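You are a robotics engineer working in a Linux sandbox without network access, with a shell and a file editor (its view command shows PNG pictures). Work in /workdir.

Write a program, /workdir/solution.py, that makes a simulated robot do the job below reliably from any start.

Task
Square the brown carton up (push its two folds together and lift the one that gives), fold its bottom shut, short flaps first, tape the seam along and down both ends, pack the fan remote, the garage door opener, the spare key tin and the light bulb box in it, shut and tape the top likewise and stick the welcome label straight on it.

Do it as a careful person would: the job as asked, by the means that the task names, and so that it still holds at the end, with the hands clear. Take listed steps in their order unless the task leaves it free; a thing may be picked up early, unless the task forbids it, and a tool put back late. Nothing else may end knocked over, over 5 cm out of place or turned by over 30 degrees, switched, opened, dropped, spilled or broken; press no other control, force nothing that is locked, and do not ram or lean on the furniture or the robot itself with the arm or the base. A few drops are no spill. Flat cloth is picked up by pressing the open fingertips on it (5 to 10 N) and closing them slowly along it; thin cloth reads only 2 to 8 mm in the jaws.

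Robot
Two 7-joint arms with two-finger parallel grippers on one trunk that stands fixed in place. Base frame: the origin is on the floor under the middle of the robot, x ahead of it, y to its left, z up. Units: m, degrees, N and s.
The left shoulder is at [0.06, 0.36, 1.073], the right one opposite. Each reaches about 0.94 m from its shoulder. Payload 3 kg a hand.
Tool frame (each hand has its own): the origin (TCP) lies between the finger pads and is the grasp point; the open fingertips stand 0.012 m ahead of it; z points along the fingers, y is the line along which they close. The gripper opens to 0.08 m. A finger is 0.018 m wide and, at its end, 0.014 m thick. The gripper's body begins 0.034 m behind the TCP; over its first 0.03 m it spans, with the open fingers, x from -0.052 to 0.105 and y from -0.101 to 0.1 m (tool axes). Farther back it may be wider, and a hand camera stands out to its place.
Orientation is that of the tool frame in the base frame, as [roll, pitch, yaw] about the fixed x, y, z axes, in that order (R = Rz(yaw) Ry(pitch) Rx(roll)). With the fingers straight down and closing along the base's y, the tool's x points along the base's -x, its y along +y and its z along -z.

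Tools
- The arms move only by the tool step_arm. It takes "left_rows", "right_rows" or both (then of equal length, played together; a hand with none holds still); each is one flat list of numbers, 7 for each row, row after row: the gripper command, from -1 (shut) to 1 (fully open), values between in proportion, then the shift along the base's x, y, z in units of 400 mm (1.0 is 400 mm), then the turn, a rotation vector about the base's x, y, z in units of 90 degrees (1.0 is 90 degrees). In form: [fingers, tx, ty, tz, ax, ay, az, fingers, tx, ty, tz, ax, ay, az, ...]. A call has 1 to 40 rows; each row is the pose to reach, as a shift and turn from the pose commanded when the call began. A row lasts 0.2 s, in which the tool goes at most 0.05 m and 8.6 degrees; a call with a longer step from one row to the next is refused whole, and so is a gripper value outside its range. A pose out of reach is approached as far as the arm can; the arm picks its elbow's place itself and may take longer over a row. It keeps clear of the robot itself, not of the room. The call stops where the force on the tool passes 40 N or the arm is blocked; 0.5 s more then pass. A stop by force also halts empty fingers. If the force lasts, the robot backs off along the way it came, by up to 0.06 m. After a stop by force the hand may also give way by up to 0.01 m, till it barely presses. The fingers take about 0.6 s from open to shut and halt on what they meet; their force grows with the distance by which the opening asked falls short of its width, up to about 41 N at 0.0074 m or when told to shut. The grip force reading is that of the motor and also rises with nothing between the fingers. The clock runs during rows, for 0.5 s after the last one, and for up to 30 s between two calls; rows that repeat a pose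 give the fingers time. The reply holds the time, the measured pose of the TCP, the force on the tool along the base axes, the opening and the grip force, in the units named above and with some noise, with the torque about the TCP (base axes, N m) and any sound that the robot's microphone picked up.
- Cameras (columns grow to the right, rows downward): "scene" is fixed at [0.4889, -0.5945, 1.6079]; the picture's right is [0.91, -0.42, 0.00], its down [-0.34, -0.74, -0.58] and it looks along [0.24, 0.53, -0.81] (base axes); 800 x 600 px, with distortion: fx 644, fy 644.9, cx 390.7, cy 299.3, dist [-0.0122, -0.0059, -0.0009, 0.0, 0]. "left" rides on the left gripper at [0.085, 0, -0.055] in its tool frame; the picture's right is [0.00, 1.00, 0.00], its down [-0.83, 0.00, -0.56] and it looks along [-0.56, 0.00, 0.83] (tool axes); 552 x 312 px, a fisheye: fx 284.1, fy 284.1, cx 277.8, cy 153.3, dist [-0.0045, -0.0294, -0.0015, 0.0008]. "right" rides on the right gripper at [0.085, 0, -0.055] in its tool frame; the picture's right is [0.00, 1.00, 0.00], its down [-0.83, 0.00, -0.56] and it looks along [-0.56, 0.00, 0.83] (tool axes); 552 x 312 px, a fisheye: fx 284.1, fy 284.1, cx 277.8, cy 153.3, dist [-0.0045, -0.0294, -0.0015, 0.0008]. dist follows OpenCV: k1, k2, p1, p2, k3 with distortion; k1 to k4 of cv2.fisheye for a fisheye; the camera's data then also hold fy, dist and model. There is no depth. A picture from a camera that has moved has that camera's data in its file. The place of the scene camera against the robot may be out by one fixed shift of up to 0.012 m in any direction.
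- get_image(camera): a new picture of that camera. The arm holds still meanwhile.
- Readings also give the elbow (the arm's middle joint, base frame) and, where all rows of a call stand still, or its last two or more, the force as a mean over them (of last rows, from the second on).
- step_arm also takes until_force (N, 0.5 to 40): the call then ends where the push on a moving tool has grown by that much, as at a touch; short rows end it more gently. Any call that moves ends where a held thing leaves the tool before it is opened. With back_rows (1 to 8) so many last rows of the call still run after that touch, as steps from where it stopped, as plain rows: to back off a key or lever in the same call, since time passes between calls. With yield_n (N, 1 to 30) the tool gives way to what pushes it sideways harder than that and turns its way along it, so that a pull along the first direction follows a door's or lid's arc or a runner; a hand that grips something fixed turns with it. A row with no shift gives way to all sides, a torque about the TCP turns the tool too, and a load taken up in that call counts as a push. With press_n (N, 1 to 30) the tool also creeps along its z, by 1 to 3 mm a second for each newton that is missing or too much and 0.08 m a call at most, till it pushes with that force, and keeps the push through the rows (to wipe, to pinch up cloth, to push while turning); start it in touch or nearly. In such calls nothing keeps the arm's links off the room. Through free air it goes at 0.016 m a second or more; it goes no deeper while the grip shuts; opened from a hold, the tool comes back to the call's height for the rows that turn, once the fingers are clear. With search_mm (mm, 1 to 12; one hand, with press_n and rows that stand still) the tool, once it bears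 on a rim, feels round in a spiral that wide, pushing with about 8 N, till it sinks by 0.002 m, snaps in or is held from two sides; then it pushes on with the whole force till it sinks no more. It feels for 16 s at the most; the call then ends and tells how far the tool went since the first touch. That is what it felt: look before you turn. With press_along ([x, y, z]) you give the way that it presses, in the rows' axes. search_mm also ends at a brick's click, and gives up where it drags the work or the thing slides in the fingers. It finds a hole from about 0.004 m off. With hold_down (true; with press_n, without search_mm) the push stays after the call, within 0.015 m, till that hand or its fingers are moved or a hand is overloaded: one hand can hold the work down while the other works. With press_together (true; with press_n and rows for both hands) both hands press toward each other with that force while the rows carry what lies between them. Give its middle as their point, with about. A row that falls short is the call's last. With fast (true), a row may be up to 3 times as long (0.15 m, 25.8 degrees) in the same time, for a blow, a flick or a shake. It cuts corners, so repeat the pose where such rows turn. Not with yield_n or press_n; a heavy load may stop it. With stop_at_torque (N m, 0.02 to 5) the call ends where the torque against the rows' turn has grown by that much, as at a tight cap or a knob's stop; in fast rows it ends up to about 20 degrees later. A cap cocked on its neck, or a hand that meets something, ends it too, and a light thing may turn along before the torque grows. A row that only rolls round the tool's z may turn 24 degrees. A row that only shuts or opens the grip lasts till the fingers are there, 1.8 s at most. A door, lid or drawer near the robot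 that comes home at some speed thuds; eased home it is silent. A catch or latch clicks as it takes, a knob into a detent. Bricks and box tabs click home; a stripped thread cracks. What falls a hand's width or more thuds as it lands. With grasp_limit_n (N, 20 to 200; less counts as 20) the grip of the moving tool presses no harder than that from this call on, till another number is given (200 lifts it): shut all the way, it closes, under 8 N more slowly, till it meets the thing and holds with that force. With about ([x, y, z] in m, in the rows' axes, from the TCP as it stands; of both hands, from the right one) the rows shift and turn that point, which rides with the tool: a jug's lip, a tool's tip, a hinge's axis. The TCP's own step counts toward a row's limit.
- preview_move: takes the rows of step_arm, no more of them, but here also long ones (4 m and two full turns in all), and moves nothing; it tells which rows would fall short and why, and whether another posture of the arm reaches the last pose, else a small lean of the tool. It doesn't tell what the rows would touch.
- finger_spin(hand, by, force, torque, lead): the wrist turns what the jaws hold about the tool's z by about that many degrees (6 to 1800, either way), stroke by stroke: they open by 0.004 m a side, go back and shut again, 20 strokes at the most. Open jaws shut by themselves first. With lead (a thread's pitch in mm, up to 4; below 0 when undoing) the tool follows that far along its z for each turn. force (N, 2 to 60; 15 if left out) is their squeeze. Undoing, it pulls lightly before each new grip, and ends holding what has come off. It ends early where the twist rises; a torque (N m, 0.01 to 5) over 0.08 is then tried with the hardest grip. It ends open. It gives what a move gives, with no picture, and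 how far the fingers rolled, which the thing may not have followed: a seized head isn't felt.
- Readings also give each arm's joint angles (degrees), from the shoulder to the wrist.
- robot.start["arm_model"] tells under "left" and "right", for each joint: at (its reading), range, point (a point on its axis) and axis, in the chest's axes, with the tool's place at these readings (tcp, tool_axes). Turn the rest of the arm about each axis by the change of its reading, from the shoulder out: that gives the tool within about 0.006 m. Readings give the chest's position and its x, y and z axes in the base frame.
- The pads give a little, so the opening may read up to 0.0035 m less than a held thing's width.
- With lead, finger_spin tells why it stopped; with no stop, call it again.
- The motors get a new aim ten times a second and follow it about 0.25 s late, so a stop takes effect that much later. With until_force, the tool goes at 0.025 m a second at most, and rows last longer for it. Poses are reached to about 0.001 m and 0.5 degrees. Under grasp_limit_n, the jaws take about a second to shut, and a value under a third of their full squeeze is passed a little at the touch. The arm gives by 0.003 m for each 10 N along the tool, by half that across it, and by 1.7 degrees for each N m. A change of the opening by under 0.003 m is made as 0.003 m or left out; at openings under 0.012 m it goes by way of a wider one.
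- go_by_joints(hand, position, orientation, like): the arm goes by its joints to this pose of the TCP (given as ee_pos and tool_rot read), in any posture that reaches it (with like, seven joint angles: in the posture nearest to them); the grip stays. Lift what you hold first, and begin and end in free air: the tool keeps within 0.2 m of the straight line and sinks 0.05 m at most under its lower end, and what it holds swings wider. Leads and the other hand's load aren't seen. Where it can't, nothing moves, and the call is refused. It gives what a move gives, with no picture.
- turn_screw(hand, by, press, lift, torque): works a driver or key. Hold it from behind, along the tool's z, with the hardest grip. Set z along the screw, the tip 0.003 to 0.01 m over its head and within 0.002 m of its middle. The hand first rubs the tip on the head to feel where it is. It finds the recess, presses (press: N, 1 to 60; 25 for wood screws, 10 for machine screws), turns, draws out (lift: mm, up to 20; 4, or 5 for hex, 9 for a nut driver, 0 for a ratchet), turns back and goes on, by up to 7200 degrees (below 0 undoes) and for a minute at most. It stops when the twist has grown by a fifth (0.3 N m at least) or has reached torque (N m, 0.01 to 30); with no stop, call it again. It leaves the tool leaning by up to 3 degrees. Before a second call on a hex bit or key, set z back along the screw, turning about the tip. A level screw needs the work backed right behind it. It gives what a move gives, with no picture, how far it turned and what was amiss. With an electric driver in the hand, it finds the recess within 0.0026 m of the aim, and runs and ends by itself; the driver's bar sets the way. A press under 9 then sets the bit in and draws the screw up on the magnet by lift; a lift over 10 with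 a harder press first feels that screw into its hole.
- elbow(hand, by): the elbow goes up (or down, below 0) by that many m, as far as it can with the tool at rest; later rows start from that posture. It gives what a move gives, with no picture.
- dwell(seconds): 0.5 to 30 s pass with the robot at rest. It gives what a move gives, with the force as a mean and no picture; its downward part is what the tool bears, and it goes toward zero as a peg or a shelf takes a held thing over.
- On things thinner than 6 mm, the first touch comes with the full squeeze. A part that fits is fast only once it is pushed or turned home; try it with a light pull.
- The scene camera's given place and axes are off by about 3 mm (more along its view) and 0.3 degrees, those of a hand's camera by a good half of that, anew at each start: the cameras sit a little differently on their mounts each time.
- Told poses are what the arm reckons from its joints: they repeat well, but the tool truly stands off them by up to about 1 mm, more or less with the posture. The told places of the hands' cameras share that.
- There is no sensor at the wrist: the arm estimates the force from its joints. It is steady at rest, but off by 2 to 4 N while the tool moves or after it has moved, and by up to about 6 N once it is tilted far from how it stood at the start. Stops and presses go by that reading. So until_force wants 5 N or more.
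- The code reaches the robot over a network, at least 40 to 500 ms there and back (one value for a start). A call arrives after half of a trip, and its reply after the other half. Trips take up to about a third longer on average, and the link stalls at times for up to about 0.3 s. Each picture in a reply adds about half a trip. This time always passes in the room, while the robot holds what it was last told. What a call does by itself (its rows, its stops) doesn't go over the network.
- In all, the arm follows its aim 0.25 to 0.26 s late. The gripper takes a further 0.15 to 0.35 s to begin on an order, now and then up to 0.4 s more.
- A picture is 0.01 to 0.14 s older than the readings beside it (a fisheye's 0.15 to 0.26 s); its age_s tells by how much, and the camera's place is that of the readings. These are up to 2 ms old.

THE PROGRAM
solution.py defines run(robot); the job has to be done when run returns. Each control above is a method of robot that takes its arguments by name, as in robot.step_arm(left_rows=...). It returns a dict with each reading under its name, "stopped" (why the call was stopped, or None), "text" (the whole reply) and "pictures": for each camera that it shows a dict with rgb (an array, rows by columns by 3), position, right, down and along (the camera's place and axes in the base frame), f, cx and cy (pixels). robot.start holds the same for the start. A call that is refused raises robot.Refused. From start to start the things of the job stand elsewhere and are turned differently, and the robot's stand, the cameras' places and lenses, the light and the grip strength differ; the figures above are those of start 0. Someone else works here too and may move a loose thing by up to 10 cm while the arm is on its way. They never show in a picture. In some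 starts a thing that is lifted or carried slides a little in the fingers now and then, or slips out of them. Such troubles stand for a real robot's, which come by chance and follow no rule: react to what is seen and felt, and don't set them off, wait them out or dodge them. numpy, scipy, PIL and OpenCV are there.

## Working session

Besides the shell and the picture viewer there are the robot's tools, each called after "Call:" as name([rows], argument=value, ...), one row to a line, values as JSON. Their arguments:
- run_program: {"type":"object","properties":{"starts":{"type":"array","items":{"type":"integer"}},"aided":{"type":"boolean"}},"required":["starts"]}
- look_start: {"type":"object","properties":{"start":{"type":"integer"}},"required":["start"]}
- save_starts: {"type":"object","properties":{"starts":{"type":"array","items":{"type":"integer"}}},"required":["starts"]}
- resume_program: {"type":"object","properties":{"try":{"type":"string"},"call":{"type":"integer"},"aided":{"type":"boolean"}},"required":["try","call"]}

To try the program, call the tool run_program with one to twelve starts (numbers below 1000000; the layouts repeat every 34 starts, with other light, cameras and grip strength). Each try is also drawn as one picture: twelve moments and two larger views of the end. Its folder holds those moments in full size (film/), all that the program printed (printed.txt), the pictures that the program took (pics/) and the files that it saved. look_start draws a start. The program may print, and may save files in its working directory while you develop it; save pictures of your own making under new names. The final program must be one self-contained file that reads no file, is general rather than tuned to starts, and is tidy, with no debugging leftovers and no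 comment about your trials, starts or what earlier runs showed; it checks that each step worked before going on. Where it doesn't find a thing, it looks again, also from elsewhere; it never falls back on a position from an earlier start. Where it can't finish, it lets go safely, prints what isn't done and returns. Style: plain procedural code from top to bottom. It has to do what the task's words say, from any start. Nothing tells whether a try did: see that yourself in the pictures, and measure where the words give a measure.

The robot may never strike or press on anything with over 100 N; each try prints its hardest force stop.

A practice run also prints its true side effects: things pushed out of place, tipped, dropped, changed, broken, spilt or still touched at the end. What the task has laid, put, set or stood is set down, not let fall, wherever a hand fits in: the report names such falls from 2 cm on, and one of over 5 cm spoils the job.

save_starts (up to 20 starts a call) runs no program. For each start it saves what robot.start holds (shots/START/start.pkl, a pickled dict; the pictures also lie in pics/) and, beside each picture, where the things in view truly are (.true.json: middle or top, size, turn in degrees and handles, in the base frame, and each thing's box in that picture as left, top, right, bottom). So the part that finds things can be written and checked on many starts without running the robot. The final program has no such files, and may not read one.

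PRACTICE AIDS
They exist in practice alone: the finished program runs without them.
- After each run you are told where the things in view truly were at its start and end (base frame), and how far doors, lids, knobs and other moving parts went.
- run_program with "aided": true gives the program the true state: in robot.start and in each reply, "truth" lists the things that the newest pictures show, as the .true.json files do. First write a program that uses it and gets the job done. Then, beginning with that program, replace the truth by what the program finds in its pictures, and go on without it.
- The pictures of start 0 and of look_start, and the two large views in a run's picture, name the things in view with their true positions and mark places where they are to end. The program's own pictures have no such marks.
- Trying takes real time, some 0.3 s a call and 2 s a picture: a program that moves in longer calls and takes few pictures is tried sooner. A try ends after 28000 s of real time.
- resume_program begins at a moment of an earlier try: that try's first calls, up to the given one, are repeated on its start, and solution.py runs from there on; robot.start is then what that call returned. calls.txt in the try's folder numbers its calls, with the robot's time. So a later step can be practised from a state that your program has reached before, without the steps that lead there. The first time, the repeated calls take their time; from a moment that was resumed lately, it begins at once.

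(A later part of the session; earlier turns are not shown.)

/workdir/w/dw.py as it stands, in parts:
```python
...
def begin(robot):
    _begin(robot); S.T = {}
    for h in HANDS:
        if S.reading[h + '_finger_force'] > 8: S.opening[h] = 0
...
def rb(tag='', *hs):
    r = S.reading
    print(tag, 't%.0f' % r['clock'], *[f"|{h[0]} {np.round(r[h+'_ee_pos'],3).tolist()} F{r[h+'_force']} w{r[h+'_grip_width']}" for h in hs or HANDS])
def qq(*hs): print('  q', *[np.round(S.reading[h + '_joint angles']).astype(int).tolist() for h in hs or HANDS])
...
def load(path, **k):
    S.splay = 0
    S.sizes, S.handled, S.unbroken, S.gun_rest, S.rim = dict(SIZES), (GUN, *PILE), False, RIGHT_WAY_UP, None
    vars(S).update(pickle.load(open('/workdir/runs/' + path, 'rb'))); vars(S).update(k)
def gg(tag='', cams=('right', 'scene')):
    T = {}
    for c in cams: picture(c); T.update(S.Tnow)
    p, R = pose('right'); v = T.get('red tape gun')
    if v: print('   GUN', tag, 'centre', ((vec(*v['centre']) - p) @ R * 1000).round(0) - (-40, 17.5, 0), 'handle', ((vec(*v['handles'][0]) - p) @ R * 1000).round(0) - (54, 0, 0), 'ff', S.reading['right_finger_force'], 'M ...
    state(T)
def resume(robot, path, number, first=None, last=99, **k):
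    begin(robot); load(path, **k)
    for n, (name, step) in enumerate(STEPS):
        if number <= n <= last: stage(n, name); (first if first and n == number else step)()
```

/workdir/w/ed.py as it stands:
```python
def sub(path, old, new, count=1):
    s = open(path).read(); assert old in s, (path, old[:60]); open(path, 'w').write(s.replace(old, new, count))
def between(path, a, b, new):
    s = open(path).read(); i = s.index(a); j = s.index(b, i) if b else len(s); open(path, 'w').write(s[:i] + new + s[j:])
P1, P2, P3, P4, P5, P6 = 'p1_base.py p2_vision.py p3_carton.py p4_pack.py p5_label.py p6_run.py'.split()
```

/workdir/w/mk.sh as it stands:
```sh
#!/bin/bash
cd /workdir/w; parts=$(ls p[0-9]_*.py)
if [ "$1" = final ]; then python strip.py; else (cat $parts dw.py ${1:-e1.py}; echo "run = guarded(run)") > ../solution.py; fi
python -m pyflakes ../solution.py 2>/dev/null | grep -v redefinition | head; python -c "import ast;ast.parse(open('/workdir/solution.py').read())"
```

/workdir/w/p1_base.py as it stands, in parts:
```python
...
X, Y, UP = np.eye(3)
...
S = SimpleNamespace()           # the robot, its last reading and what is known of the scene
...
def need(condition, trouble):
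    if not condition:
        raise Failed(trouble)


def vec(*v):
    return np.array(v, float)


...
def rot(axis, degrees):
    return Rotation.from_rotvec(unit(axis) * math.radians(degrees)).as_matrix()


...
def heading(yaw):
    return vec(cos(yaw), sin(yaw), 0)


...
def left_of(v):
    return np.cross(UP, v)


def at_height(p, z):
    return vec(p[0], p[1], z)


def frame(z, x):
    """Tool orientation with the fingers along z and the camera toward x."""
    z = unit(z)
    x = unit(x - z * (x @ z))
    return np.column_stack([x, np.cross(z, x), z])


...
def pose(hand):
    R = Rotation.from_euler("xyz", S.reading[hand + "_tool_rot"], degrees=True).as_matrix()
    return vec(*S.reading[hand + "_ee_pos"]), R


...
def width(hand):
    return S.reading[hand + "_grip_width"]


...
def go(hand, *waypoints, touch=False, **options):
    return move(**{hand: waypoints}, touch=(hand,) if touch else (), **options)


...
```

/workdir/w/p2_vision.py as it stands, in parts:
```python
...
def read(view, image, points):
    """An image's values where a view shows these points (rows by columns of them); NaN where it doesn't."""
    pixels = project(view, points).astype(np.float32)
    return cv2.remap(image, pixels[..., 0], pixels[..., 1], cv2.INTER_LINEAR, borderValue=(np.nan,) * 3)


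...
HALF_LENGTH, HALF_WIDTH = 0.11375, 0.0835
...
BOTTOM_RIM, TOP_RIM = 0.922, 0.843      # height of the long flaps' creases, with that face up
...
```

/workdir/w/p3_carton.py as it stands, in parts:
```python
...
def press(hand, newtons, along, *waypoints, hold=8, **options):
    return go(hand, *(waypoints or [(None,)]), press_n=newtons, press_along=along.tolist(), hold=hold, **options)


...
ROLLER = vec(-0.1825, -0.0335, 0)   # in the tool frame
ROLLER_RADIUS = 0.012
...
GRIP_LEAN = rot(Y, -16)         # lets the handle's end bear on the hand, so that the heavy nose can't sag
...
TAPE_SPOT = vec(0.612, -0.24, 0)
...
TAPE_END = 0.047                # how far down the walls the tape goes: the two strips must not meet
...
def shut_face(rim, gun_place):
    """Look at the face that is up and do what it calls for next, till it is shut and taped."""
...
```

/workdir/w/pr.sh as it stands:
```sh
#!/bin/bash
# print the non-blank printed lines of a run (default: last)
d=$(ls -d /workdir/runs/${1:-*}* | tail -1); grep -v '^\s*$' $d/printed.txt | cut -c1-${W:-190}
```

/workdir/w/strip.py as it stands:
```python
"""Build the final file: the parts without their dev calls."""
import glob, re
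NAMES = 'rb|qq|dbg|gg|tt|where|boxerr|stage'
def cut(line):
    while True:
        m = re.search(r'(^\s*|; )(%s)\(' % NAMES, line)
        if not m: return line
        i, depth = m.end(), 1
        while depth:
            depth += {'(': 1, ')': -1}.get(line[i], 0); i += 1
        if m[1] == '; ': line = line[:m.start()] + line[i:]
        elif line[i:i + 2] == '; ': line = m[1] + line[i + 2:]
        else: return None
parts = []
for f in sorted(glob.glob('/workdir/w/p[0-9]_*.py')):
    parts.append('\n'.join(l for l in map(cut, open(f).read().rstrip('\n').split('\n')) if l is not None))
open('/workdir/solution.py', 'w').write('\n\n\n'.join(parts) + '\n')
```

```bash
cd /workdir/w; echo 0 > counter; cat > e1.py <<'EOF'
VARS = [dict(inn=0.008), dict(tilt=-7), dict(step=0.002), dict(corner=True)]
def run(robot):
    k = int(open('/workdir/w/counter').read()); open('/workdir/w/counter', 'w').write(str(k + 1))
    V = dict(inn=0.02, tilt=0, step=0.005, corner=False, out=None); V.update(VARS[k % len(VARS)]); print('VARIANT', V)
    begin(robot); load('120_start223/state3.pkl', box=(vec(0.6141, -0.2392, 0), heading(9.2)), rim=BOTTOM_RIM)
    top = BOTTOM_RIM + 0.002
    centre, along = S.box
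    across, roller = left_of(along), ROLLER.copy()
    def gun(place, tilt):
        R = frame(across, UP) @ rot(UP, -tilt)
        return place - R @ roller, R @ GRIP_LEAN
    def feel(face, outward):
        press("right", 8, -outward, hold=16, touch=True)
        p, R = pose("right")
        twist = max(0.0, width("right") - 0.0221) / 0.018 * (R[:, 1] @ outward)
        off = (p + R @ GRIP_LEAN.T @ (roller - Y * roller[0] * twist) - face) @ outward - ROLLER_RADIUS; rb('feel %.4f' % off, 'right')
        return off
    def run_along(*waypoints, step=0.005, **options):
        go("right", *waypoints, step=step, turn=4, touch=True, **options); rb('run', 'right'); print('     M', S.reading['right_moment'])
    far = at_height(centre + along * HALF_LENGTH, top)
    start = far + along * (ROLLER_RADIUS + 0.008) - UP * TAPE_END
    t = V['tilt']
    if t: go('right', gun(start, t))
    far = far + along * feel(far, along)
    out = V['out'] or np.interp(S.reading["right_finger_force"], [20, 28], [-0.008, 0])
    run_along(*(gun(far + along * out - UP * down, t) for down in (TAPE_END, TAPE_END - 0.014)), hold=1, step=V['step']); gg('wall', ('right',))
    run_along(gun(far + along * out - UP * 0.005, t), step=V['step']); gg('wall', ('right',))
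    if V['corner']:
        run_along(gun(far + along * out + UP * 0.003, t), gun(far + along * out + UP * 0.01, t), step=0.003)
    run_along(gun(far + along * 0.005 + UP * 0.021, 0), gun(far - along * V['inn'] + UP * 0.021, 0))
    roller[0] -= feel(far, UP)
    run_along(gun(far - along * 0.055 + UP * 0.0095, 0), step=0.008)
EOF
./mk.sh
```

```text
(no output)
```

Call:
resume_program(try="120_start223", call=154, aided=true)

```text
start 223: the program ran to its end; ended at 361 s after 8 calls; force stops 0; side effects: ho carton back bottom is still touched; ho carton front bottom is still touched; ho gun is still touched; picture: runs/121_start223/film.png
truly, at the start (base frame, m): brown carton middle [0.634, -0.133, 0.742], turned -83.0 degrees; fan remote middle [0.723, 0.176, 0.75], turned -26.0 degrees; brown carton inside top [0.59, -0.139, 0.823], turned -83.0 degrees; garage door opener middle [0.478, 0.138, 0.75], turned 42.0 degrees; spare key tin middle [0.593, 0.082, 0.752], turned 43.0 degrees; light bulb box middle [0.679, 0.067, 0.759], turned -82.0 degrees; welcome label middle [0.821, 0.051, 0.815], turned -100.0 degrees; brown carton front bottom flap middle [0.543, -0.145, 0.742], turned to 0.0 degrees (shut 90.0, open 0.0); brown carton left bottom flap middle [0.543, -0.115, 0.748], turned to 0.0 degrees (shut 90.0, open 0.0); globe bulb middle [0.53, 0.438, 0.772], turned -90.0 degrees; brown carton back bottom flap middle [0.564, -0.304, 0.751], turned to 0.0 degrees (shut 90.0, open 0.0); brown carton right bottom flap middle [0.571, -0.333, 0.745], turned to -0.0 degrees (shut 90.0, open 0.0); brown carton left wall middle [0.63, -0.103, 0.748], turned to 2.0 degrees (shut 90.0, open 0.0); brown carton back wall middle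 [0.654, -0.292, 0.751], turned to 178.0 degrees (shut 90.0, open 0.0); finial nut middle [0.53, 0.482, 0.774], turned -90.0 degrees; brown carton right wall middle [0.658, -0.322, 0.745], turned to 2.0 degrees (shut 90.0, open 0.0)
truly, at the end (base frame, m): brown carton middle [0.624, -0.318, 0.871], turned 8.0 degrees; fan remote middle [0.723, 0.176, 0.75], turned -26.0 degrees; brown carton inside top [0.613, -0.237, 0.916], turned 8.0 degrees; garage door opener middle [0.478, 0.138, 0.75], turned 42.0 degrees; spare key tin middle [0.593, 0.082, 0.752], turned 43.0 degrees; light bulb box middle [0.679, 0.067, 0.759], turned -82.0 degrees; welcome label middle [0.821, 0.051, 0.815], turned -100.0 degrees; brown carton left bottom flap middle [0.543, -0.248, 0.914], turned to 95.9 degrees (shut 90.0, open 0.0); brown carton front bottom flap middle [0.619, -0.278, 0.922], turned to 90.6 degrees (shut 90.0, open 0.0); red tape gun middle [0.719, -0.222, 1.077], turned 94.0 degrees; brown carton back bottom flap middle [0.608, -0.196, 0.922], turned to 90.6 degrees (shut 90.0, open 0.0); brown carton left wall middle [0.503, -0.253, 0.871], turned to 89.5 degrees (shut 90.0, open 0.0); brown carton back wall middle [0.602, -0.156, 0.871], turned to 90.5 degrees (shut 90.0, open 0.0); brown carton right bottom flap middle [0.684, -0.227, 0.915], turned to 95.0 degrees (shut 90.0, open 0.0); brown carton left top flap middle [0.503, -0.253, 0.784], turned to 0.0 degrees (shut 90.0, open 0.0); brown carton front top flap middle [0.624, -0.317, 0.78], turned to 1.3 degrees (shut 90.0, open 0.0)
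truly, parts that move: brown carton front bottom flap turns from 90 (shut) to 0 (open) degrees: 0 at the start, -0.1 to 90.6 on the way, 90.6 at the end; brown carton left bottom flap turns from 90 (shut) to 0 (open) degrees: 0 at the start, 0 to 150.5 on the way, 95.9 at the end; brown carton back bottom flap turns from 90 (shut) to 0 (open) degrees: 0 at the start, 0 to 90.6 on the way, 90.6 at the end; brown carton right bottom flap turns from 90 (shut) to 0 (open) degrees: -0 at the start, -0 to 151.2 on the way, 95 at the end; brown carton left wall turns from 90 (shut) to 0 (open) degrees: 2 at the start, 2 to 134.7 on the way, 89.5 at the end; brown carton back wall turns from 90 (shut) to 0 (open) degrees: 178 at the start, 45.3 to 178 on the way, 90.5 at the end; brown carton right wall turns from 90 (shut) to 0 (open) degrees: 2 at the start, 2 to 134.7 on the way, 89.5 at the end; brown carton left top flap turns from 90 (shut) to 0 (open) degrees: 0 at the start, 0 to 0 on the way, 0 at the end

run t356 |r [0.747, -0.217, 1.127] F[-0.3, 2.4, -6.0] w0.022
     M [-0.27, 0.21, -0.08]
   HEARD t360 heard: snap, rip
feel 0.0034 t360 |r [0.747, -0.217, 1.122] F[0.1, 3.3, 4.0] w0.022
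   HEARD t361 heard: rip
run t361 |r [0.702, -0.225, 1.122] F[1.5, 2.4, 7.0] w0.022
     M [-0.01, 0.21, 0.12]
```

Call:
resume_program(try="120_start223", call=154, aided=true)

```text
start 223: the program ran to its end; ended at 363 s after 9 calls; force stops 0; side effects: ho carton back bottom is still touched; ho carton front bottom is still touched; ho gun is still touched; picture: runs/122_start223/film.png
truly, at the start (base frame, m): brown carton middle [0.634, -0.133, 0.742], turned -83.0 degrees; fan remote middle [0.723, 0.176, 0.75], turned -26.0 degrees; brown carton inside top [0.59, -0.139, 0.823], turned -83.0 degrees; garage door opener middle [0.478, 0.138, 0.75], turned 42.0 degrees; spare key tin middle [0.593, 0.082, 0.752], turned 43.0 degrees; light bulb box middle [0.679, 0.067, 0.759], turned -82.0 degrees; welcome label middle [0.821, 0.051, 0.815], turned -100.0 degrees; brown carton front bottom flap middle [0.543, -0.145, 0.742], turned to 0.0 degrees (shut 90.0, open 0.0); brown carton left bottom flap middle [0.543, -0.115, 0.748], turned to 0.0 degrees (shut 90.0, open 0.0); globe bulb middle [0.53, 0.438, 0.772], turned -90.0 degrees; brown carton back bottom flap middle [0.564, -0.304, 0.751], turned to 0.0 degrees (shut 90.0, open 0.0); brown carton right bottom flap middle [0.571, -0.333, 0.745], turned to -0.0 degrees (shut 90.0, open 0.0); brown carton left wall middle [0.63, -0.103, 0.748], turned to 2.0 degrees (shut 90.0, open 0.0); brown carton back wall middle [0.654, -0.292, 0.751], turned to 178.0 degrees (shut 90.0, open 0.0); finial nut middle [0.53, 0.482, 0.774], turned -90.0 degrees; brown carton right wall middle [0.658, -0.322, 0.745], turned to 2.0 degrees (shut 90.0, open 0.0)
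truly, at the end (base frame, m): brown carton middle [0.624, -0.318, 0.871], turned 8.0 degrees; fan remote middle [0.723, 0.176, 0.75], turned -26.0 degrees; brown carton inside top [0.613, -0.237, 0.916], turned 8.0 degrees; garage door opener middle [0.478, 0.138, 0.75], turned 42.0 degrees; spare key tin middle [0.593, 0.082, 0.752], turned 43.0 degrees; light bulb box middle [0.679, 0.067, 0.759], turned -82.0 degrees; welcome label middle [0.821, 0.051, 0.815], turned -100.0 degrees; brown carton left bottom flap middle [0.543, -0.247, 0.914], turned to 96.3 degrees (shut 90.0, open 0.0); brown carton front bottom flap middle [0.619, -0.278, 0.922], turned to 90.7 degrees (shut 90.0, open 0.0); red tape gun middle [0.72, -0.222, 1.076], turned 107.0 degrees; brown carton back bottom flap middle [0.608, -0.196, 0.922], turned to 90.6 degrees (shut 90.0, open 0.0); brown carton left wall middle [0.503, -0.253, 0.871], turned to 89.5 degrees (shut 90.0, open 0.0); brown carton back wall middle [0.602, -0.156, 0.871], turned to 90.5 degrees (shut 90.0, open 0.0); brown carton right bottom flap middle [0.684, -0.227, 0.914], turned to 95.4 degrees (shut 90.0, open 0.0); brown carton left top flap middle [0.503, -0.253, 0.784], turned to 0.0 degrees (shut 90.0, open 0.0); brown carton right wall middle [0.724, -0.221, 0.871], turned to 89.5 degrees (shut 90.0, open 0.0)
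truly, parts that move: brown carton front bottom flap turns from 90 (shut) to 0 (open) degrees: 0 at the start, 0 to 90.7 on the way, 90.7 at the end; brown carton left bottom flap turns from 90 (shut) to 0 (open) degrees: 0 at the start, 0 to 96.3 on the way, 96.3 at the end; brown carton back bottom flap turns from 90 (shut) to 0 (open) degrees: 0 at the start, 0 to 90.6 on the way, 90.6 at the end; brown carton right bottom flap turns from 90 (shut) to 0 (open) degrees: -0 at the start, -0 to 95.4 on the way, 95.4 at the end; brown carton left wall turns from 90 (shut) to 0 (open) degrees: 2 at the start, 2 to 89.5 on the way, 89.5 at the end; brown carton back wall turns from 90 (shut) to 0 (open) degrees: 178 at the start, 90.5 to 178 on the way, 90.5 at the end; brown carton right wall turns from 90 (shut) to 0 (open) degrees: 2 at the start, 2 to 89.5 on the way, 89.5 at the end; brown carton left top flap turns from 90 (shut) to 0 (open) degrees: 0 at the start, 0 to 0 on the way, 0 at the end
89.5
run t357 |r [0.735, -0.219, 1.127] F[-1.0, 2.9, -4.1] w0.022
     M [-0.48, -0.14, -0.06]
   HEARD t361 heard: rip
feel 0.0036 t361 |r [0.735, -0.219, 1.122] F[0.3, 3.4, 3.7] w0.022
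   HEARD t363 heard: rip
run t363 |r [0.702, -0.225, 1.122] F[0.0, 2.0, 8.1] w0.022
     M [-0.24, 0.08, -0.04]
```

```bash
cd /workdir/w; ./pr.sh 121; ./pr.sh 122
```

```text
VARIANT {'inn': 0.008, 'tilt': 0, 'step': 0.005, 'corner': False, 'out': None}
feel -0.0037 t349 |r [0.764, -0.215, 1.06] F[4.3, 2.5, -4.8] w0.022
   HEARD t351 heard: rip
run t351 |r [0.749, -0.217, 1.073] F[2.5, 3.9, -5.1] w0.0238
     M [-0.09, -0.63, -0.21]
  pic 1 right
   GUN wall centre [-1.   3.5 12. ] handle [ -7.  -4. -15.] ff 21.4 M [-0.09, -0.63, -0.21]  bbf=90.3 bw=90.5 fbf=90.3 lbf=90.5 ltf=0 lw=89.5 rbf=90.4 rw=89.5
run t353 |r [0.749, -0.217, 1.101] F[3.4, 3.2, -4.5] w0.0238
     M [-0.27, -0.65, 0.06]
  pic 2 right
   GUN wall centre [ 0.   4.5 13. ] handle [ -8.  -4. -14.] ff 20.7 M [-0.27, -0.65, 0.06]  bbf=90.3 bw=90.5 fbf=90.3 lbf=90.5 ltf=0 lw=89.5 rbf=90.5 rw=89.5
run t356 |r [0.747, -0.217, 1.127] F[-0.3, 2.4, -6.0] w0.022
     M [-0.27, 0.21, -0.08]
   HEARD t360 heard: snap, rip
feel 0.0034 t360 |r [0.747, -0.217, 1.122] F[0.1, 3.3, 4.0] w0.022
   HEARD t361 heard: rip
run t361 |r [0.702, -0.225, 1.122] F[1.5, 2.4, 7.0] w0.022
     M [-0.01, 0.21, 0.12]
VARIANT {'inn': 0.02, 'tilt': -7, 'step': 0.005, 'corner': False, 'out': None}
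feel -0.0031 t350 |r [0.786, -0.212, 1.055] F[1.9, 2.3, -6.5] w0.022
run t352 |r [0.771, -0.214, 1.067] F[2.4, 3.7, -6.5] w0.0238
     M [0.05, -0.73, 0.1]
  pic 1 right
   GUN wall centre [ 0.   3.5 12. ] handle [ -7.  -5. -14.] ff 20.8 M [0.05, -0.73, 0.1]  bbf=90.3 bw=90.5 fbf=90.3 lbf=90.5 ltf=0 lw=89.5 rbf=90.5 rw=89.5
run t354 |r [0.771, -0.214, 1.096] F[2.9, 3.0, -4.8] w0.0238
     M [-0.09, -0.66, -0.23]
  pic 2 right
   GUN wall centre [-1.   4.5 12. ] handle [ -7.  -5. -15.] ff 20.9 M [-0.09, -0.66, -0.23]  bbf=90.3 bw=90.5 fbf=90.3 lbf=90.5 ltf=0 lw=89.5 rbf=90.5 rw=89.5
run t357 |r [0.735, -0.219, 1.127] F[-1.0, 2.9, -4.1] w0.022
     M [-0.48, -0.14, -0.06]
   HEARD t361 heard: rip
feel 0.0036 t361 |r [0.735, -0.219, 1.122] F[0.3, 3.4, 3.7] w0.022
   HEARD t363 heard: rip
run t363 |r [0.702, -0.225, 1.122] F[0.0, 2.0, 8.1] w0.022
     M [-0.24, 0.08, -0.04]
```

```bash
cd /workdir/w; echo 0 > counter; PYTHONPATH=. python - <<'EOF'
from ed import *
sub('e1.py', "VARS = [dict(inn=0.008), dict(tilt=-7), dict(step=0.002), dict(corner=True)]", "VARS = [dict(dabs=True), dict(tilt=8, out=-0.002), dict(tilt=15, out=0.001), dict(tilt=6, dabs=True, out=-0.004)]")
sub('e1.py', "corner=False, out=None)", "corner=False, out=None, dabs=False)")
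sub('e1.py', """    run_along(gun(far + along * out - UP * 0.005, t), step=V['step']); gg('wall', ('right',))
""", """    if V['dabs']:
        for a, b in ((0.033, 0.021), (0.021, 0.009)):
            run_along(gun(far + along * 0.009 - UP * a, t), gun(far + along * out - UP * b, t))
    run_along(gun(far + along * out - UP * 0.005, t), step=V['step']); gg('wall', ('right',))
""")
sub('e1.py', "; print('     M', S.reading['right_moment'])", "")
EOF
./mk.sh
```

```text
(no output)
```

Call:
resume_program(try="120_start223", call=154, aided=true)

```text
start 223: the program ran to its end; ended at 366 s after 10 calls; force stops 0; side effects: ho carton back bottom is still touched; ho carton front bottom is still touched; ho gun is still touched; picture: runs/123_start223/film.png
truly, at the start (base frame, m): brown carton middle [0.634, -0.133, 0.742], turned -83.0 degrees; fan remote middle [0.723, 0.176, 0.75], turned -26.0 degrees; brown carton inside top [0.59, -0.139, 0.823], turned -83.0 degrees; garage door opener middle [0.478, 0.138, 0.75], turned 42.0 degrees; spare key tin middle [0.593, 0.082, 0.752], turned 43.0 degrees; light bulb box middle [0.679, 0.067, 0.759], turned -82.0 degrees; welcome label middle [0.821, 0.051, 0.815], turned -100.0 degrees; brown carton front bottom flap middle [0.543, -0.145, 0.742], turned to 0.0 degrees (shut 90.0, open 0.0); brown carton left bottom flap middle [0.543, -0.115, 0.748], turned to 0.0 degrees (shut 90.0, open 0.0); globe bulb middle [0.53, 0.438, 0.772], turned -90.0 degrees; brown carton back bottom flap middle [0.564, -0.304, 0.751], turned to 0.0 degrees (shut 90.0, open 0.0); brown carton right bottom flap middle [0.571, -0.333, 0.745], turned to -0.0 degrees (shut 90.0, open 0.0); brown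 carton left wall middle [0.63, -0.103, 0.748], turned to 2.0 degrees (shut 90.0, open 0.0); brown carton back wall middle [0.654, -0.292, 0.751], turned to 178.0 degrees (shut 90.0, open 0.0); finial nut middle [0.53, 0.482, 0.774], turned -90.0 degrees; brown carton right wall middle [0.658, -0.322, 0.745], turned to 2.0 degrees (shut 90.0, open 0.0)
truly, at the end (base frame, m): brown carton middle [0.624, -0.318, 0.871], turned 8.0 degrees; fan remote middle [0.723, 0.176, 0.75], turned -26.0 degrees; brown carton inside top [0.613, -0.237, 0.916], turned 8.0 degrees; garage door opener middle [0.478, 0.138, 0.75], turned 42.0 degrees; spare key tin middle [0.593, 0.082, 0.752], turned 43.0 degrees; light bulb box middle [0.679, 0.067, 0.759], turned -82.0 degrees; welcome label middle [0.821, 0.051, 0.815], turned -100.0 degrees; brown carton left bottom flap middle [0.543, -0.248, 0.912], turned to 98.6 degrees (shut 90.0, open 0.0); brown carton front bottom flap middle [0.619, -0.278, 0.921], turned to 90.8 degrees (shut 90.0, open 0.0); red tape gun middle [0.72, -0.222, 1.076], turned 83.0 degrees; brown carton back bottom flap middle [0.608, -0.196, 0.922], turned to 90.7 degrees (shut 90.0, open 0.0); brown carton left wall middle [0.503, -0.253, 0.871], turned to 89.5 degrees (shut 90.0, open 0.0); brown carton back wall middle [0.602, -0.156, 0.871], turned to 90.5 degrees (shut 90.0, open 0.0); brown carton right bottom flap middle [0.684, -0.227, 0.913], turned to 97.3 degrees (shut 90.0, open 0.0); brown carton left top flap middle [0.503, -0.253, 0.784], turned to 0.0 degrees (shut 90.0, open 0.0); brown carton right wall middle [0.724, -0.221, 0.871], turned to 89.5 degrees (shut 90.0, open 0.0)
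truly, parts that move: brown carton front bottom flap turns from 90 (shut) to 0 (open) degrees: 0 at the start, 0 to 90.8 on the way, 90.8 at the end; brown carton left bottom flap turns from 90 (shut) to 0 (open) degrees: 0 at the start, 0 to 98.6 on the way, 98.6 at the end; brown carton back bottom flap turns from 90 (shut) to 0 (open) degrees: 0 at the start, 0 to 90.7 on the way, 90.7 at the end; brown carton right bottom flap turns from 90 (shut) to 0 (open) degrees: -0 at the start, -0 to 97.3 on the way, 97.3 at the end; brown carton left wall turns from 90 (shut) to 0 (open) degrees: 2 at the start, 2 to 89.5 on the way, 89.5 at the end; brown carton back wall turns from 90 (shut) to 0 (open) degrees: 178 at the start, 90.5 to 178 on the way, 90.5 at the end; brown carton right wall turns from 90 (shut) to 0 (open) degrees: 2 at the start, 2 to 89.5 on the way, 89.5 at the end; brown carton left top flap turns from 90 (shut) to 0 (open) degrees: 0 at the start, 0 to 0 on the way, 0 at the end
 bw=90.5 fbf=90.3 lbf=90.5 ltf=0 lw=89.5 rbf=90.5 rw=89.5
run t360 |r [0.736, -0.22, 1.127] F[-1.1, 2.2, -3.9] w0.022
   HEARD t364 heard: snap, rip
feel 0.0065 t364 |r [0.735, -0.22, 1.125] F[0.5, 2.7, 3.7] w0.022
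   HEARD t366 heard: rip
run t366 |r [0.703, -0.224, 1.124] F[1.4, 2.5, 9.8] w0.022
```

Call:
resume_program(try="120_start223", call=154, aided=true)

```text
start 223: the program ran to its end; ended at 363 s after 9 calls; force stops 0; side effects: ho carton back bottom is still touched; ho carton front bottom is still touched; ho gun is still touched; picture: runs/124_start223/film.png
truly, at the start (base frame, m): brown carton middle [0.634, -0.133, 0.742], turned -83.0 degrees; fan remote middle [0.723, 0.176, 0.75], turned -26.0 degrees; brown carton inside top [0.59, -0.139, 0.823], turned -83.0 degrees; garage door opener middle [0.478, 0.138, 0.75], turned 42.0 degrees; spare key tin middle [0.593, 0.082, 0.752], turned 43.0 degrees; light bulb box middle [0.679, 0.067, 0.759], turned -82.0 degrees; welcome label middle [0.821, 0.051, 0.815], turned -100.0 degrees; brown carton front bottom flap middle [0.543, -0.145, 0.742], turned to 0.0 degrees (shut 90.0, open 0.0); brown carton left bottom flap middle [0.543, -0.115, 0.748], turned to 0.0 degrees (shut 90.0, open 0.0); globe bulb middle [0.53, 0.438, 0.772], turned -90.0 degrees; brown carton back bottom flap middle [0.564, -0.304, 0.751], turned to 0.0 degrees (shut 90.0, open 0.0); brown carton right bottom flap middle [0.571, -0.333, 0.745], turned to -0.0 degrees (shut 90.0, open 0.0); brown carton left wall middle [0.63, -0.103, 0.748], turned to 2.0 degrees (shut 90.0, open 0.0); brown carton back wall middle [0.654, -0.292, 0.751], turned to 178.0 degrees (shut 90.0, open 0.0); finial nut middle [0.53, 0.482, 0.774], turned -90.0 degrees; brown carton right wall middle [0.658, -0.322, 0.745], turned to 2.0 degrees (shut 90.0, open 0.0)
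truly, at the end (base frame, m): brown carton middle [0.624, -0.318, 0.871], turned 8.0 degrees; fan remote middle [0.723, 0.176, 0.75], turned -26.0 degrees; brown carton inside top [0.613, -0.237, 0.916], turned 8.0 degrees; garage door opener middle [0.478, 0.138, 0.75], turned 42.0 degrees; spare key tin middle [0.593, 0.082, 0.752], turned 43.0 degrees; light bulb box middle [0.679, 0.067, 0.759], turned -82.0 degrees; welcome label middle [0.821, 0.051, 0.815], turned -100.0 degrees; brown carton left bottom flap middle [0.543, -0.248, 0.917], turned to 91.6 degrees (shut 90.0, open 0.0); brown carton front bottom flap middle [0.619, -0.278, 0.922], turned to 90.4 degrees (shut 90.0, open 0.0); red tape gun middle [0.719, -0.222, 1.077], turned 101.0 degrees; brown carton back bottom flap middle [0.608, -0.196, 0.922], turned to 90.4 degrees (shut 90.0, open 0.0); brown carton left wall middle [0.503, -0.253, 0.871], turned to 89.5 degrees (shut 90.0, open 0.0); brown carton back wall middle [0.602, -0.156, 0.871], turned to 90.5 degrees (shut 90.0, open 0.0); brown carton right bottom flap middle [0.684, -0.227, 0.917], turned to 91.5 degrees (shut 90.0, open 0.0); brown carton left top flap middle [0.503, -0.253, 0.784], turned to 0.0 degrees (shut 90.0, open 0.0); brown carton right wall middle [0.724, -0.221, 0.871], turned to 89.5 degrees (shut 90.0, open 0.0)
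truly, parts that move: brown carton front bottom flap turns from 90 (shut) to 0 (open) degrees: 0 at the start, 0 to 90.4 on the way, 90.4 at the end; brown carton left bottom flap turns from 90 (shut) to 0 (open) degrees: 0 at the start, 0 to 91.6 on the way, 91.6 at the end; brown carton back bottom flap turns from 90 (shut) to 0 (open) degrees: 0 at the start, 0 to 90.4 on the way, 90.4 at the end; brown carton right bottom flap turns from 90 (shut) to 0 (open) degrees: -0 at the start, -0 to 91.5 on the way, 91.5 at the end; brown carton left wall turns from 90 (shut) to 0 (open) degrees: 2 at the start, 2 to 89.5 on the way, 89.5 at the end; brown carton back wall turns from 90 (shut) to 0 (open) degrees: 178 at the start, 90.5 to 178 on the way, 90.5 at the end; brown carton right wall turns from 90 (shut) to 0 (open) degrees: 2 at the start, 2 to 89.5 on the way, 89.5 at the end; brown carton left top flap turns from 90 (shut) to 0 (open) degrees: 0 at the start, 0 to 0 on the way, 0 at the end
90.3 bw=90.5 fbf=90.3 lbf=90.5 ltf=0 lw=89.5 rbf=90.5 rw=89.5
run t358 |r [0.735, -0.219, 1.128] F[-0.1, 2.5, -4.5] w0.022
   HEARD t362 heard: rip
feel 0.0034 t362 |r [0.735, -0.22, 1.122] F[0.8, 2.2, 3.9] w0.022
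   HEARD t363 heard: rip
run t363 |r [0.701, -0.225, 1.122] F[2.2, 2.6, 11.3] w0.022
```

```bash
cd /workdir/w; W=130 ./pr.sh 123; W=130 ./pr.sh 124
```

```text
VARIANT {'inn': 0.02, 'tilt': 0, 'step': 0.005, 'corner': False, 'out': None, 'dabs': True}
feel -0.0036 t349 |r [0.764, -0.214, 1.06] F[5.0, 3.4, -5.3] w0.022
   HEARD t351 heard: rip
run t351 |r [0.749, -0.218, 1.073] F[2.9, 3.0, -4.9] w0.0238
  pic 1 right
   GUN wall centre [-1.   4.5 12. ] handle [ -7.  -5. -15.] ff 21.4 M [-0.11, -0.6, -0.21]  bbf=90.3 bw=90.5 fbf=90.3 lbf=90.5 ltf
run t354 |r [0.749, -0.217, 1.086] F[4.3, 3.2, -5.6] w0.0238
run t356 |r [0.749, -0.217, 1.098] F[3.8, 2.0, -3.6] w0.0235
run t357 |r [0.749, -0.217, 1.102] F[3.5, 2.7, -4.7] w0.0235
  pic 2 right
   GUN wall centre [-3.   4.5 12. ] handle [-10.  -5. -14.] ff 21.0 M [-0.2, -0.64, -0.08]  bbf=90.3 bw=90.5 fbf=90.3 lbf=90.5 ltf
run t360 |r [0.736, -0.22, 1.127] F[-1.1, 2.2, -3.9] w0.022
   HEARD t364 heard: snap, rip
feel 0.0065 t364 |r [0.735, -0.22, 1.125] F[0.5, 2.7, 3.7] w0.022
   HEARD t366 heard: rip
run t366 |r [0.703, -0.224, 1.124] F[1.4, 2.5, 9.8] w0.022
VARIANT {'inn': 0.02, 'tilt': 8, 'step': 0.005, 'corner': False, 'out': -0.002, 'dabs': False}
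feel -0.0033 t350 |r [0.739, -0.219, 1.062] F[3.3, 4.2, -3.7] w0.022
   HEARD t352 heard: rip
run t352 |r [0.728, -0.222, 1.076] F[3.3, 3.7, -6.1] w0.0231
  pic 1 right
   GUN wall centre [-1.   2.5 12. ] handle [ -8.  -3. -15.] ff 20.8 M [0.02, -0.79, 0.08]  bbf=90.3 bw=90.5 fbf=90.3 lbf=90.5 ltf=
   HEARD t354 heard: rip
run t354 |r [0.729, -0.221, 1.104] F[2.9, 2.5, -4.9] w0.0231
  pic 2 right
   GUN wall centre [-1.   2.5 12. ] handle [ -8.  -3. -15.] ff 20.9 M [-0.12, -0.6, -0.26]  bbf=90.3 bw=90.5 fbf=90.3 lbf=90.5 ltf
run t358 |r [0.735, -0.219, 1.128] F[-0.1, 2.5, -4.5] w0.022
   HEARD t362 heard: rip
feel 0.0034 t362 |r [0.735, -0.22, 1.122] F[0.8, 2.2, 3.9] w0.022
   HEARD t363 heard: rip
run t363 |r [0.701, -0.225, 1.122] F[2.2, 2.6, 11.3] w0.022
```

Call:
resume_program(try="120_start223", call=154, aided=true)

```text
start 223: the program ran to its end; ended at 364 s after 9 calls; force stops 0; side effects: ho carton back bottom is still touched; ho carton front bottom is still touched; ho gun is still touched; picture: runs/125_start223/film.png
truly, at the start (base frame, m): brown carton middle [0.634, -0.133, 0.742], turned -83.0 degrees; fan remote middle [0.723, 0.176, 0.75], turned -26.0 degrees; brown carton inside top [0.59, -0.139, 0.823], turned -83.0 degrees; garage door opener middle [0.478, 0.138, 0.75], turned 42.0 degrees; spare key tin middle [0.593, 0.082, 0.752], turned 43.0 degrees; light bulb box middle [0.679, 0.067, 0.759], turned -82.0 degrees; welcome label middle [0.821, 0.051, 0.815], turned -100.0 degrees; brown carton front bottom flap middle [0.543, -0.145, 0.742], turned to 0.0 degrees (shut 90.0, open 0.0); brown carton left bottom flap middle [0.543, -0.115, 0.748], turned to 0.0 degrees (shut 90.0, open 0.0); globe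 bulb middle [0.53, 0.438, 0.772], turned -90.0 degrees; brown carton back bottom flap middle [0.564, -0.304, 0.751], turned to 0.0 degrees (shut 90.0, open 0.0); brown carton right bottom flap middle [0.571, -0.333, 0.745], turned to -0.0 degrees (shut 90.0, open 0.0); brown carton left wall middle [0.63, -0.103, 0.748], turned to 2.0 degrees (shut 90.0, open 0.0); brown carton back wall middle [0.654, -0.292, 0.751], turned to 178.0 degrees (shut 90.0, open 0.0); finial nut middle [0.53, 0.482, 0.774], turned -90.0 degrees; brown carton right wall middle [0.658, -0.322, 0.745], turned to 2.0 degrees (shut 90.0, open 0.0)
truly, at the end (base frame, m): brown carton middle [0.624, -0.318, 0.871], turned 8.0 degrees; fan remote middle [0.723, 0.176, 0.75], turned -26.0 degrees; brown carton inside top [0.613, -0.237, 0.916], turned 8.0 degrees; garage door opener middle [0.478, 0.138, 0.75], turned 42.0 degrees; spare key tin middle [0.593, 0.082, 0.752], turned 43.0 degrees; light bulb box middle [0.679, 0.067, 0.759], turned -82.0 degrees; welcome label middle [0.821, 0.051, 0.815], turned -100.0 degrees; brown carton left bottom flap middle [0.543, -0.248, 0.913], turned to 97.3 degrees (shut 90.0, open 0.0); red tape gun middle [0.722, -0.221, 1.077], turned 83.0 degrees; brown carton front bottom flap middle [0.619, -0.278, 0.922], turned to 90.7 degrees (shut 90.0, open 0.0); brown carton back bottom flap middle [0.608, -0.196, 0.922], turned to 90.6 degrees (shut 90.0, open 0.0); brown carton left wall middle [0.503, -0.253, 0.871], turned to 89.5 degrees (shut 90.0, open 0.0); brown carton back wall middle [0.602, -0.156, 0.871], turned to 90.5 degrees (shut 90.0, open 0.0); brown carton right bottom flap middle [0.684, -0.227, 0.914], turned to 96.2 degrees (shut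 90.0, open 0.0); brown carton left top flap middle [0.503, -0.253, 0.784], turned to 0.0 degrees (shut 90.0, open 0.0); brown carton right wall middle [0.724, -0.221, 0.871], turned to 89.5 degrees (shut 90.0, open 0.0)
truly, parts that move: brown carton front bottom flap turns from 90 (shut) to 0 (open) degrees: 0 at the start, 0 to 90.7 on the way, 90.7 at the end; brown carton left bottom flap turns from 90 (shut) to 0 (open) degrees: 0 at the start, 0 to 97.3 on the way, 97.3 at the end; brown carton back bottom flap turns from 90 (shut) to 0 (open) degrees: 0 at the start, 0 to 90.6 on the way, 90.6 at the end; brown carton right bottom flap turns from 90 (shut) to 0 (open) degrees: -0 at the start, -0 to 96.2 on the way, 96.2 at the end; brown carton left wall turns from 90 (shut) to 0 (open) degrees: 2 at the start, 2 to 89.5 on the way, 89.5 at the end; brown carton back wall turns from 90 (shut) to 0 (open) degrees: 178 at the start, 90.5 to 178 on the way, 90.5 at the end; brown carton right wall turns from 90 (shut) to 0 (open) degrees: 2 at the start, 2 to 89.5 on the way, 89.5 at the end; brown carton left top flap turns from 90 (shut) to 0 (open) degrees: 0 at the start, 0 to 0 on the way, 0 at the end
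0.3 bw=90.5 fbf=90.3 lbf=90.5 ltf=0 lw=89.5 rbf=90.5 rw=89.5
run t358 |r [0.736, -0.219, 1.128] F[-0.6, 1.7, -4.1] w0.022
   HEARD t362 heard: rip
feel 0.0024 t362 |r [0.737, -0.218, 1.121] F[-2.0, 2.4, 3.6] w0.022
   HEARD t364 heard: rip
run t364 |r [0.704, -0.224, 1.121] F[2.4, 3.6, 9.9] w0.022
```

```bash
cd /workdir/w; W=130 ./pr.sh 125; grep -n "" ../runs/114_start207/calls.txt | sed -n 140,160p | tr '\n' ' '; grep -v '^\s*$' ../runs/114_start207/printed.txt | grep -B8 -m1 '^feel' | cut -c1-150
```

```text
VARIANT {'inn': 0.02, 'tilt': 15, 'step': 0.005, 'corner': False, 'out': 0.001, 'dabs': False}
feel -0.0009 t350 |r [0.719, -0.223, 1.062] F[5.0, 4.0, -4.0] w0.022
run t352 |r [0.711, -0.223, 1.076] F[2.6, 4.0, -4.9] w0.0227
  pic 1 right
   GUN wall centre [-1.   1.5 12. ] handle [ -7.  -2. -15.] ff 20.8 M [-0.11, -0.42, 0.07]  bbf=90.3 bw=90.5 fbf=90.3 lbf=90.5 ltf
run t354 |r [0.711, -0.223, 1.104] F[3.1, 2.9, -5.6] w0.0227
  pic 2 right
   GUN wall centre [-1.   2.5 13. ] handle [ -7.  -2. -15.] ff 21.1 M [-0.07, -0.59, -0.22]  bbf=90.3 bw=90.5 fbf=90.3 lbf=90.5 lt
run t358 |r [0.736, -0.219, 1.128] F[-0.6, 1.7, -4.1] w0.022
   HEARD t362 heard: rip
feel 0.0024 t362 |r [0.737, -0.218, 1.121] F[-2.0, 2.4, 3.6] w0.022
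   HEARD t364 heard: rip
run t364 |r [0.704, -0.224, 1.121] F[2.4, 3.6, 9.9] w0.022
140:140 311.6 s go_by_joints 141:141 313.3 s step_arm 142:142 313.4 s get_image 143:143 313.6 s get_image 144:144 317.5 s step_arm 145:145 321.1 s step_arm 146:146 321.2 s get_image 147:147 326.8 s step_arm 148:148 328.2 s step_arm 149:149 330.0 s step_arm 150:150 331.6 s step_arm 151:151 332.8 s step_arm 152:152 335.2 s step_arm 153:153 339.2 s step_arm 154:154 343.2 s step_arm 155:155 346.4 s step_arm 156:156 348.9 s step_arm 157:157 350.1 s step_arm 158:158 350.2 s get_image 159:159 356.7 s step_arm 160:160 357.6 s go_by_joints grip t349 |r [0.617, -0.834, 0.769] F[-0.7, 0.1, 4.2] w0.022
  pic 31 right
   GUN taken centre [ 1.  -1.5 12. ] handle [ -4.  -1. -16.] ff 20.0 M [0.09, 0.15, -0.01]  bbf=90.3 bw=90.4 fbf=90.3 lbf=90.1 ltf=0 lw=89.6 rbf=90.1 
  q [59, 47, -3, 72, -38, 57, -85] [-40, 45, 21, 71, 47, 108, 58]
  pic 32 right
   GUN poised centre [ 1.   0.5 13. ] handle [ -5.   0. -16.] ff 19.9 M [0.31, -0.23, -0.47]  bbf=90.3 bw=90.4 fbf=90.3 lbf=90.1 ltf=0 lw=89.6 rbf=90.
  q [59, 47, -3, 72, -38, 57, -85] [-20, 46, 27, 63, 54, 90, 74]
  q [59, 47, -3, 72, -38, 57, -85] [-19, 50, 26, 66, 53, 87, 69]
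feel -0.0021 t366 |l [0.554, -0.247, 0.938] F[0.0, -0.3, 20.1] w0.028 |r [0.767, -0.212, 1.06] F[4.9, -0.4, -5.4] w0.022
```

```bash
cd /workdir/w; cp p3_carton.py old_p3f.txt; PYTHONPATH=. python - <<'EOF'
from ed import *
between(P3, """    go("right", gun(start, 0), step=0.012); qq()""", """    run_along(gun(far + along * 0.005 + UP * 0.021, 0)""", """    go("right", gun(start, 7), step=0.012); qq()
    S.heard = ""
    far = far + along * feel(far, along)
    for tilt, deep in ((7, 0.002), (4, 0.007), (0, 0.012)):         # leaning, the gun adds its weight to a weak grip's push
        run_along(*(gun(far - along * deep - UP * down, tilt) for down in (TAPE_END, TAPE_END - 0.014)), hold=1)
        if "rip" in S.heard:
            break
        run_along(gun(start + UP * 0.014, tilt), gun(start, tilt))
    need("rip" in S.heard, "the tape doesn't stick")
    run_along(gun(far - along * deep - UP * 0.005, tilt + 3))
""")
EOF
cat > e1.py <<'EOF'
def run(robot):
    resume(robot, '114_start207/state3.pkl', 3, first=lambda: shut_face(BOTTOM_RIM, S.parking), last=3, box=(TAPE_SPOT, heading(9)), rim=BOTTOM_RIM)
EOF
./mk.sh; sed -n '/^def shut_bottom/,/^STEPS/p' p6_run.py
```

```text
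def shut_bottom():
    attempt(stand_tube_up)
    shut_face(BOTTOM_RIM, S.parking)
    attempt(tip_on_end)
    attempt(tip_upright)
    attempt(spread_long_flaps)


def shut_top():
    """The carton is first turned the other way round, which brings its front flap to the left for the label."""
    tried(turn_box, TOP_RIM, FOLD_SPOT, 90)
    shut_face(TOP_RIM, S.gun_home)


STEPS = [("finding the things", survey),
```

Call:
resume_program(try="114_start207", call=141, aided=true)

```text
start 207: the program ran to its end; ended at 454 s after 58 calls; force stops 0; side effects: none; picture: runs/126_start207/film.png
truly, at the start (base frame, m): brown carton middle [0.57, -0.258, 0.742], turned -71.0 degrees; fan remote middle [0.512, -0.036, 0.75], turned 19.0 degrees; brown carton inside top [0.528, -0.273, 0.823], turned -71.0 degrees; garage door opener middle [0.693, 0.09, 0.75], turned -115.0 degrees; spare key tin middle [0.808, -0.153, 0.752], turned 42.0 degrees; light bulb box middle [0.678, -0.033, 0.759], turned 59.0 degrees; welcome label middle [0.794, -0.008, 0.815], turned -82.0 degrees; brown carton left bottom flap middle [0.478, -0.259, 0.748], turned to 0.0 degrees (shut 90.0, open 0.0); brown carton front bottom flap middle [0.484, -0.288, 0.742], turned to 0.0 degrees (shut 90.0, open 0.0); brown carton left wall middle [0.56, -0.23, 0.748], turned to 2.0 degrees (shut 90.0, open 0.0); brown carton back bottom flap middle [0.536, -0.439, 0.751], turned to 0.0 degrees (shut 90.0, open 0.0); brown carton back wall middle [0.623, -0.409, 0.751], turned to 178.0 degrees (shut 90.0, open 0.0); brown carton left top flap middle [0.643, -0.201, 0.748], turned to 0.0 degrees (shut 90.0, open 0.0); brown carton right bottom flap middle [0.55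, -0.467, 0.745], turned to -0.0 degrees (shut 90.0, open 0.0); brown carton front top flap middle [0.656, -0.228, 0.742], turned to 0.0 degrees (shut 90.0, open 0.0); globe bulb middle [0.53, 0.338, 0.772], turned -90.0 degrees
truly, at the end (base frame, m): brown carton middle [0.626, -0.312, 0.871], turned 7.0 degrees; fan remote middle [0.512, -0.036, 0.75], turned 19.0 degrees; brown carton inside top [0.616, -0.231, 0.916], turned 7.0 degrees; garage door opener middle [0.693, 0.09, 0.75], turned -115.0 degrees; spare key tin middle [0.808, -0.153, 0.752], turned 42.0 degrees; light bulb box middle [0.678, -0.033, 0.759], turned 59.0 degrees; welcome label middle [0.794, -0.008, 0.815], turned -82.0 degrees; brown carton right bottom flap middle [0.685, -0.224, 0.918], turned to 90.4 degrees (shut 90.0, open 0.0); brown carton left bottom flap middle [0.543, -0.239, 0.918], turned to 90.7 degrees (shut 90.0, open 0.0); brown carton back bottom flap middle [0.607, -0.191, 0.922], turned to 90.3 degrees (shut 90.0, open 0.0); brown carton front bottom flap middle [0.621, -0.272, 0.922], turned to 90.3 degrees (shut 90.0, open 0.0); brown carton right wall middle [0.725, -0.218, 0.871], turned to 91.3 degrees (shut 90.0, open 0.0); brown carton left wall middle [0.503, -0.245, 0.871], turned to 91.3 degrees (shut 90.0, open 0.0); brown carton back wall middle [0.603, -0.15, 0.871], turned to 88.7 degrees (shut 90.0, open 0.0); brown carton right top flap middle [0.725, -0.218, 0.784], turned to -0.0 degrees (shut 90.0, open 0.0); brown carton left top flap middle [0.503, -0.245, 0.784], turned to 0.0 degrees (shut 90.0, open 0.0)
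truly, parts that move: brown carton left bottom flap turns from 90 (shut) to 0 (open) degrees: 0 at the start, 0 to 150.9 on the way, 90.7 at the end; brown carton front bottom flap turns from 90 (shut) to 0 (open) degrees: 0 at the start, -0.3 to 90.4 on the way, 90.3 at the end; brown carton left wall turns from 90 (shut) to 0 (open) degrees: 2 at the start, 2 to 135 on the way, 91.3 at the end; brown carton back bottom flap turns from 90 (shut) to 0 (open) degrees: 0 at the start, -0.3 to 90.3 on the way, 90.3 at the end; brown carton back wall turns from 90 (shut) to 0 (open) degrees: 178 at the start, 45 to 178 on the way, 88.7 at the end; brown carton left top flap turns from 90 (shut) to 0 (open) degrees: 0 at the start, 0 to 0 on the way, 0 at the end; brown carton right bottom flap turns from 90 (shut) to 0 (open) degrees: -0 at the start, -0 to 150.5 on the way, 90.4 at the end; brown carton front top flap turns from 90 (shut) to 0 (open) degrees: 0 at the start, -0.9 to 1.9 on the way, 1.2 at the end
  pic 8 right
   carton [0.46 0.53 0.56 0.58 0.88]
BOX [ 0.6146 -0.2291] yaw 7.0 skew -1.3 err [0.3 2.2] 0.0 true skew -1.3  bbf=90.3 bw=88.7 fbf=90.3 lbf=90.7 lw=91.3 rbf=90.4
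stage shut
  pic 9 left
  q [49, 19, 5, 113, 1, 26, -6]
  pic 10 right
  q [-17, 44, 29, 70, 0, 79, -116]
TAPE [1. 1. 1.]
```

```bash
cd /workdir/w; W=130 ./pr.sh 126 | grep -vE '^  q|pic' | sed -E 's/\|l .*\|r/|r/' | head -50
```

```text
===== 3 shutting and taping the bottom t313 call 0
   carton [0.45 0.51 0.66 0.86 0.58]
BOX [ 0.6149 -0.2363] yaw 9.3 skew 2.5 err [-0.7  1.7] 0.3 true skew 2.4  bbf=40.6 bw=92.4 fbf=40.7 lbf=90.3 lw=87.6 rbf=90
stage creased
   locate tape gun sure 0.99 [ 0.6552 -0.8123] 6.8 err [-0.8  1.7] 0.8 z0.769 tilt 0
shut t340 |l [0.554, -0.248, 0.938] F[-1.3, 0.2, 19.9] w0.028
grip t349 |r [0.617, -0.834, 0.769] F[0.8, -0.5, 1.3] w0.022
   GUN taken centre [ 1.   0.5 12. ] handle [ -4.  -0. -14.] ff 19.7 M [0.16, 0.18, -0.11]  bbf=90.3 bw=88.6 fbf=90.3 ftf=1.9 lbf=
   GUN poised centre [ 1.  -0.5 14. ] handle [ -4.  -0. -16.] ff 20.1 M [0.3, -0.15, -0.32]  bbf=90.3 bw=88.6 fbf=90.3 ftf=1.7 lbf
feel -0.0014 t367 |r [0.745, -0.215, 1.063] F[5.1, -0.5, -4.6] w0.022
   HEARD t369 heard: rip
run t369 |r [0.735, -0.218, 1.076] F[3.7, -0.7, -6.8] w0.0228
   HEARD t370 heard: rip
run t370 |r [0.725, -0.219, 1.104] F[4.9, -1.0, -6.7] w0.023
run t374 |r [0.738, -0.217, 1.127] F[0.7, 0.1, -5.3] w0.022
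   HEARD t378 heard: rip
feel 0.0014 t378 |r [0.739, -0.216, 1.12] F[0.7, -0.5, 3.3] w0.022
   HEARD t380 heard: rip
run t380 |r [0.704, -0.221, 1.12] F[3.7, 0.4, 10.5] w0.022
   HEARD t383 heard: rip
held t390 |l [0.574, -0.171, 0.938] F[-3.6, -0.1, 23.8] w0.0404
   HEARD t397 heard: rip, rip, rip, rip
run t397 |r [0.478, -0.259, 1.117] F[2.3, 0.1, 4.2] w0.0226
run t407 |r [0.322, -0.285, 0.996] F[1.6, -0.7, -2.6] w0.022
   HEARD t411 heard: rip
feel -0.0057 t411 |r [0.335, -0.282, 0.996] F[-5.2, -1.0, -3.7] w0.0228
   HEARD t414 heard: rip
run t414 |r [0.337, -0.282, 0.971] F[-2.6, -1.7, -2.5] w0.0232
run t417 |r [0.37, -0.277, 1.013] F[-1.2, -1.9, -5.7] w0.0236
run t419 |r [0.39, -0.274, 1.029] F[-2.2, -1.7, -5.3] w0.0236
   HEARD t420 heard: snap
run t420 |r [0.404, -0.271, 1.039] F[-3.4, -1.2, -4.5] w0.0236
   GUN put centre [-1.  -0.5 13. ] handle [ -6.   0. -16.] ff 20.2 M [0.09, 0.22, 0.07]  bbf=90.3 btf=0.9 bw=88.7 fbf=90.3 lbf=90.
set t437 |r [0.62, -0.817, 0.769] F[-0.6, -0.1, 0.4] w0.06
   carton [0.46 0.53 0.56 0.58 0.88]
BOX [ 0.6146 -0.2291] yaw 7.0 skew -1.3 err [0.3 2.2] 0.0 true skew -1.3  bbf=90.3 bw=88.7 fbf=90.3 lbf=90.7 lw=91.3 rbf=90.4
stage shut
TAPE [1. 1. 1.]
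```

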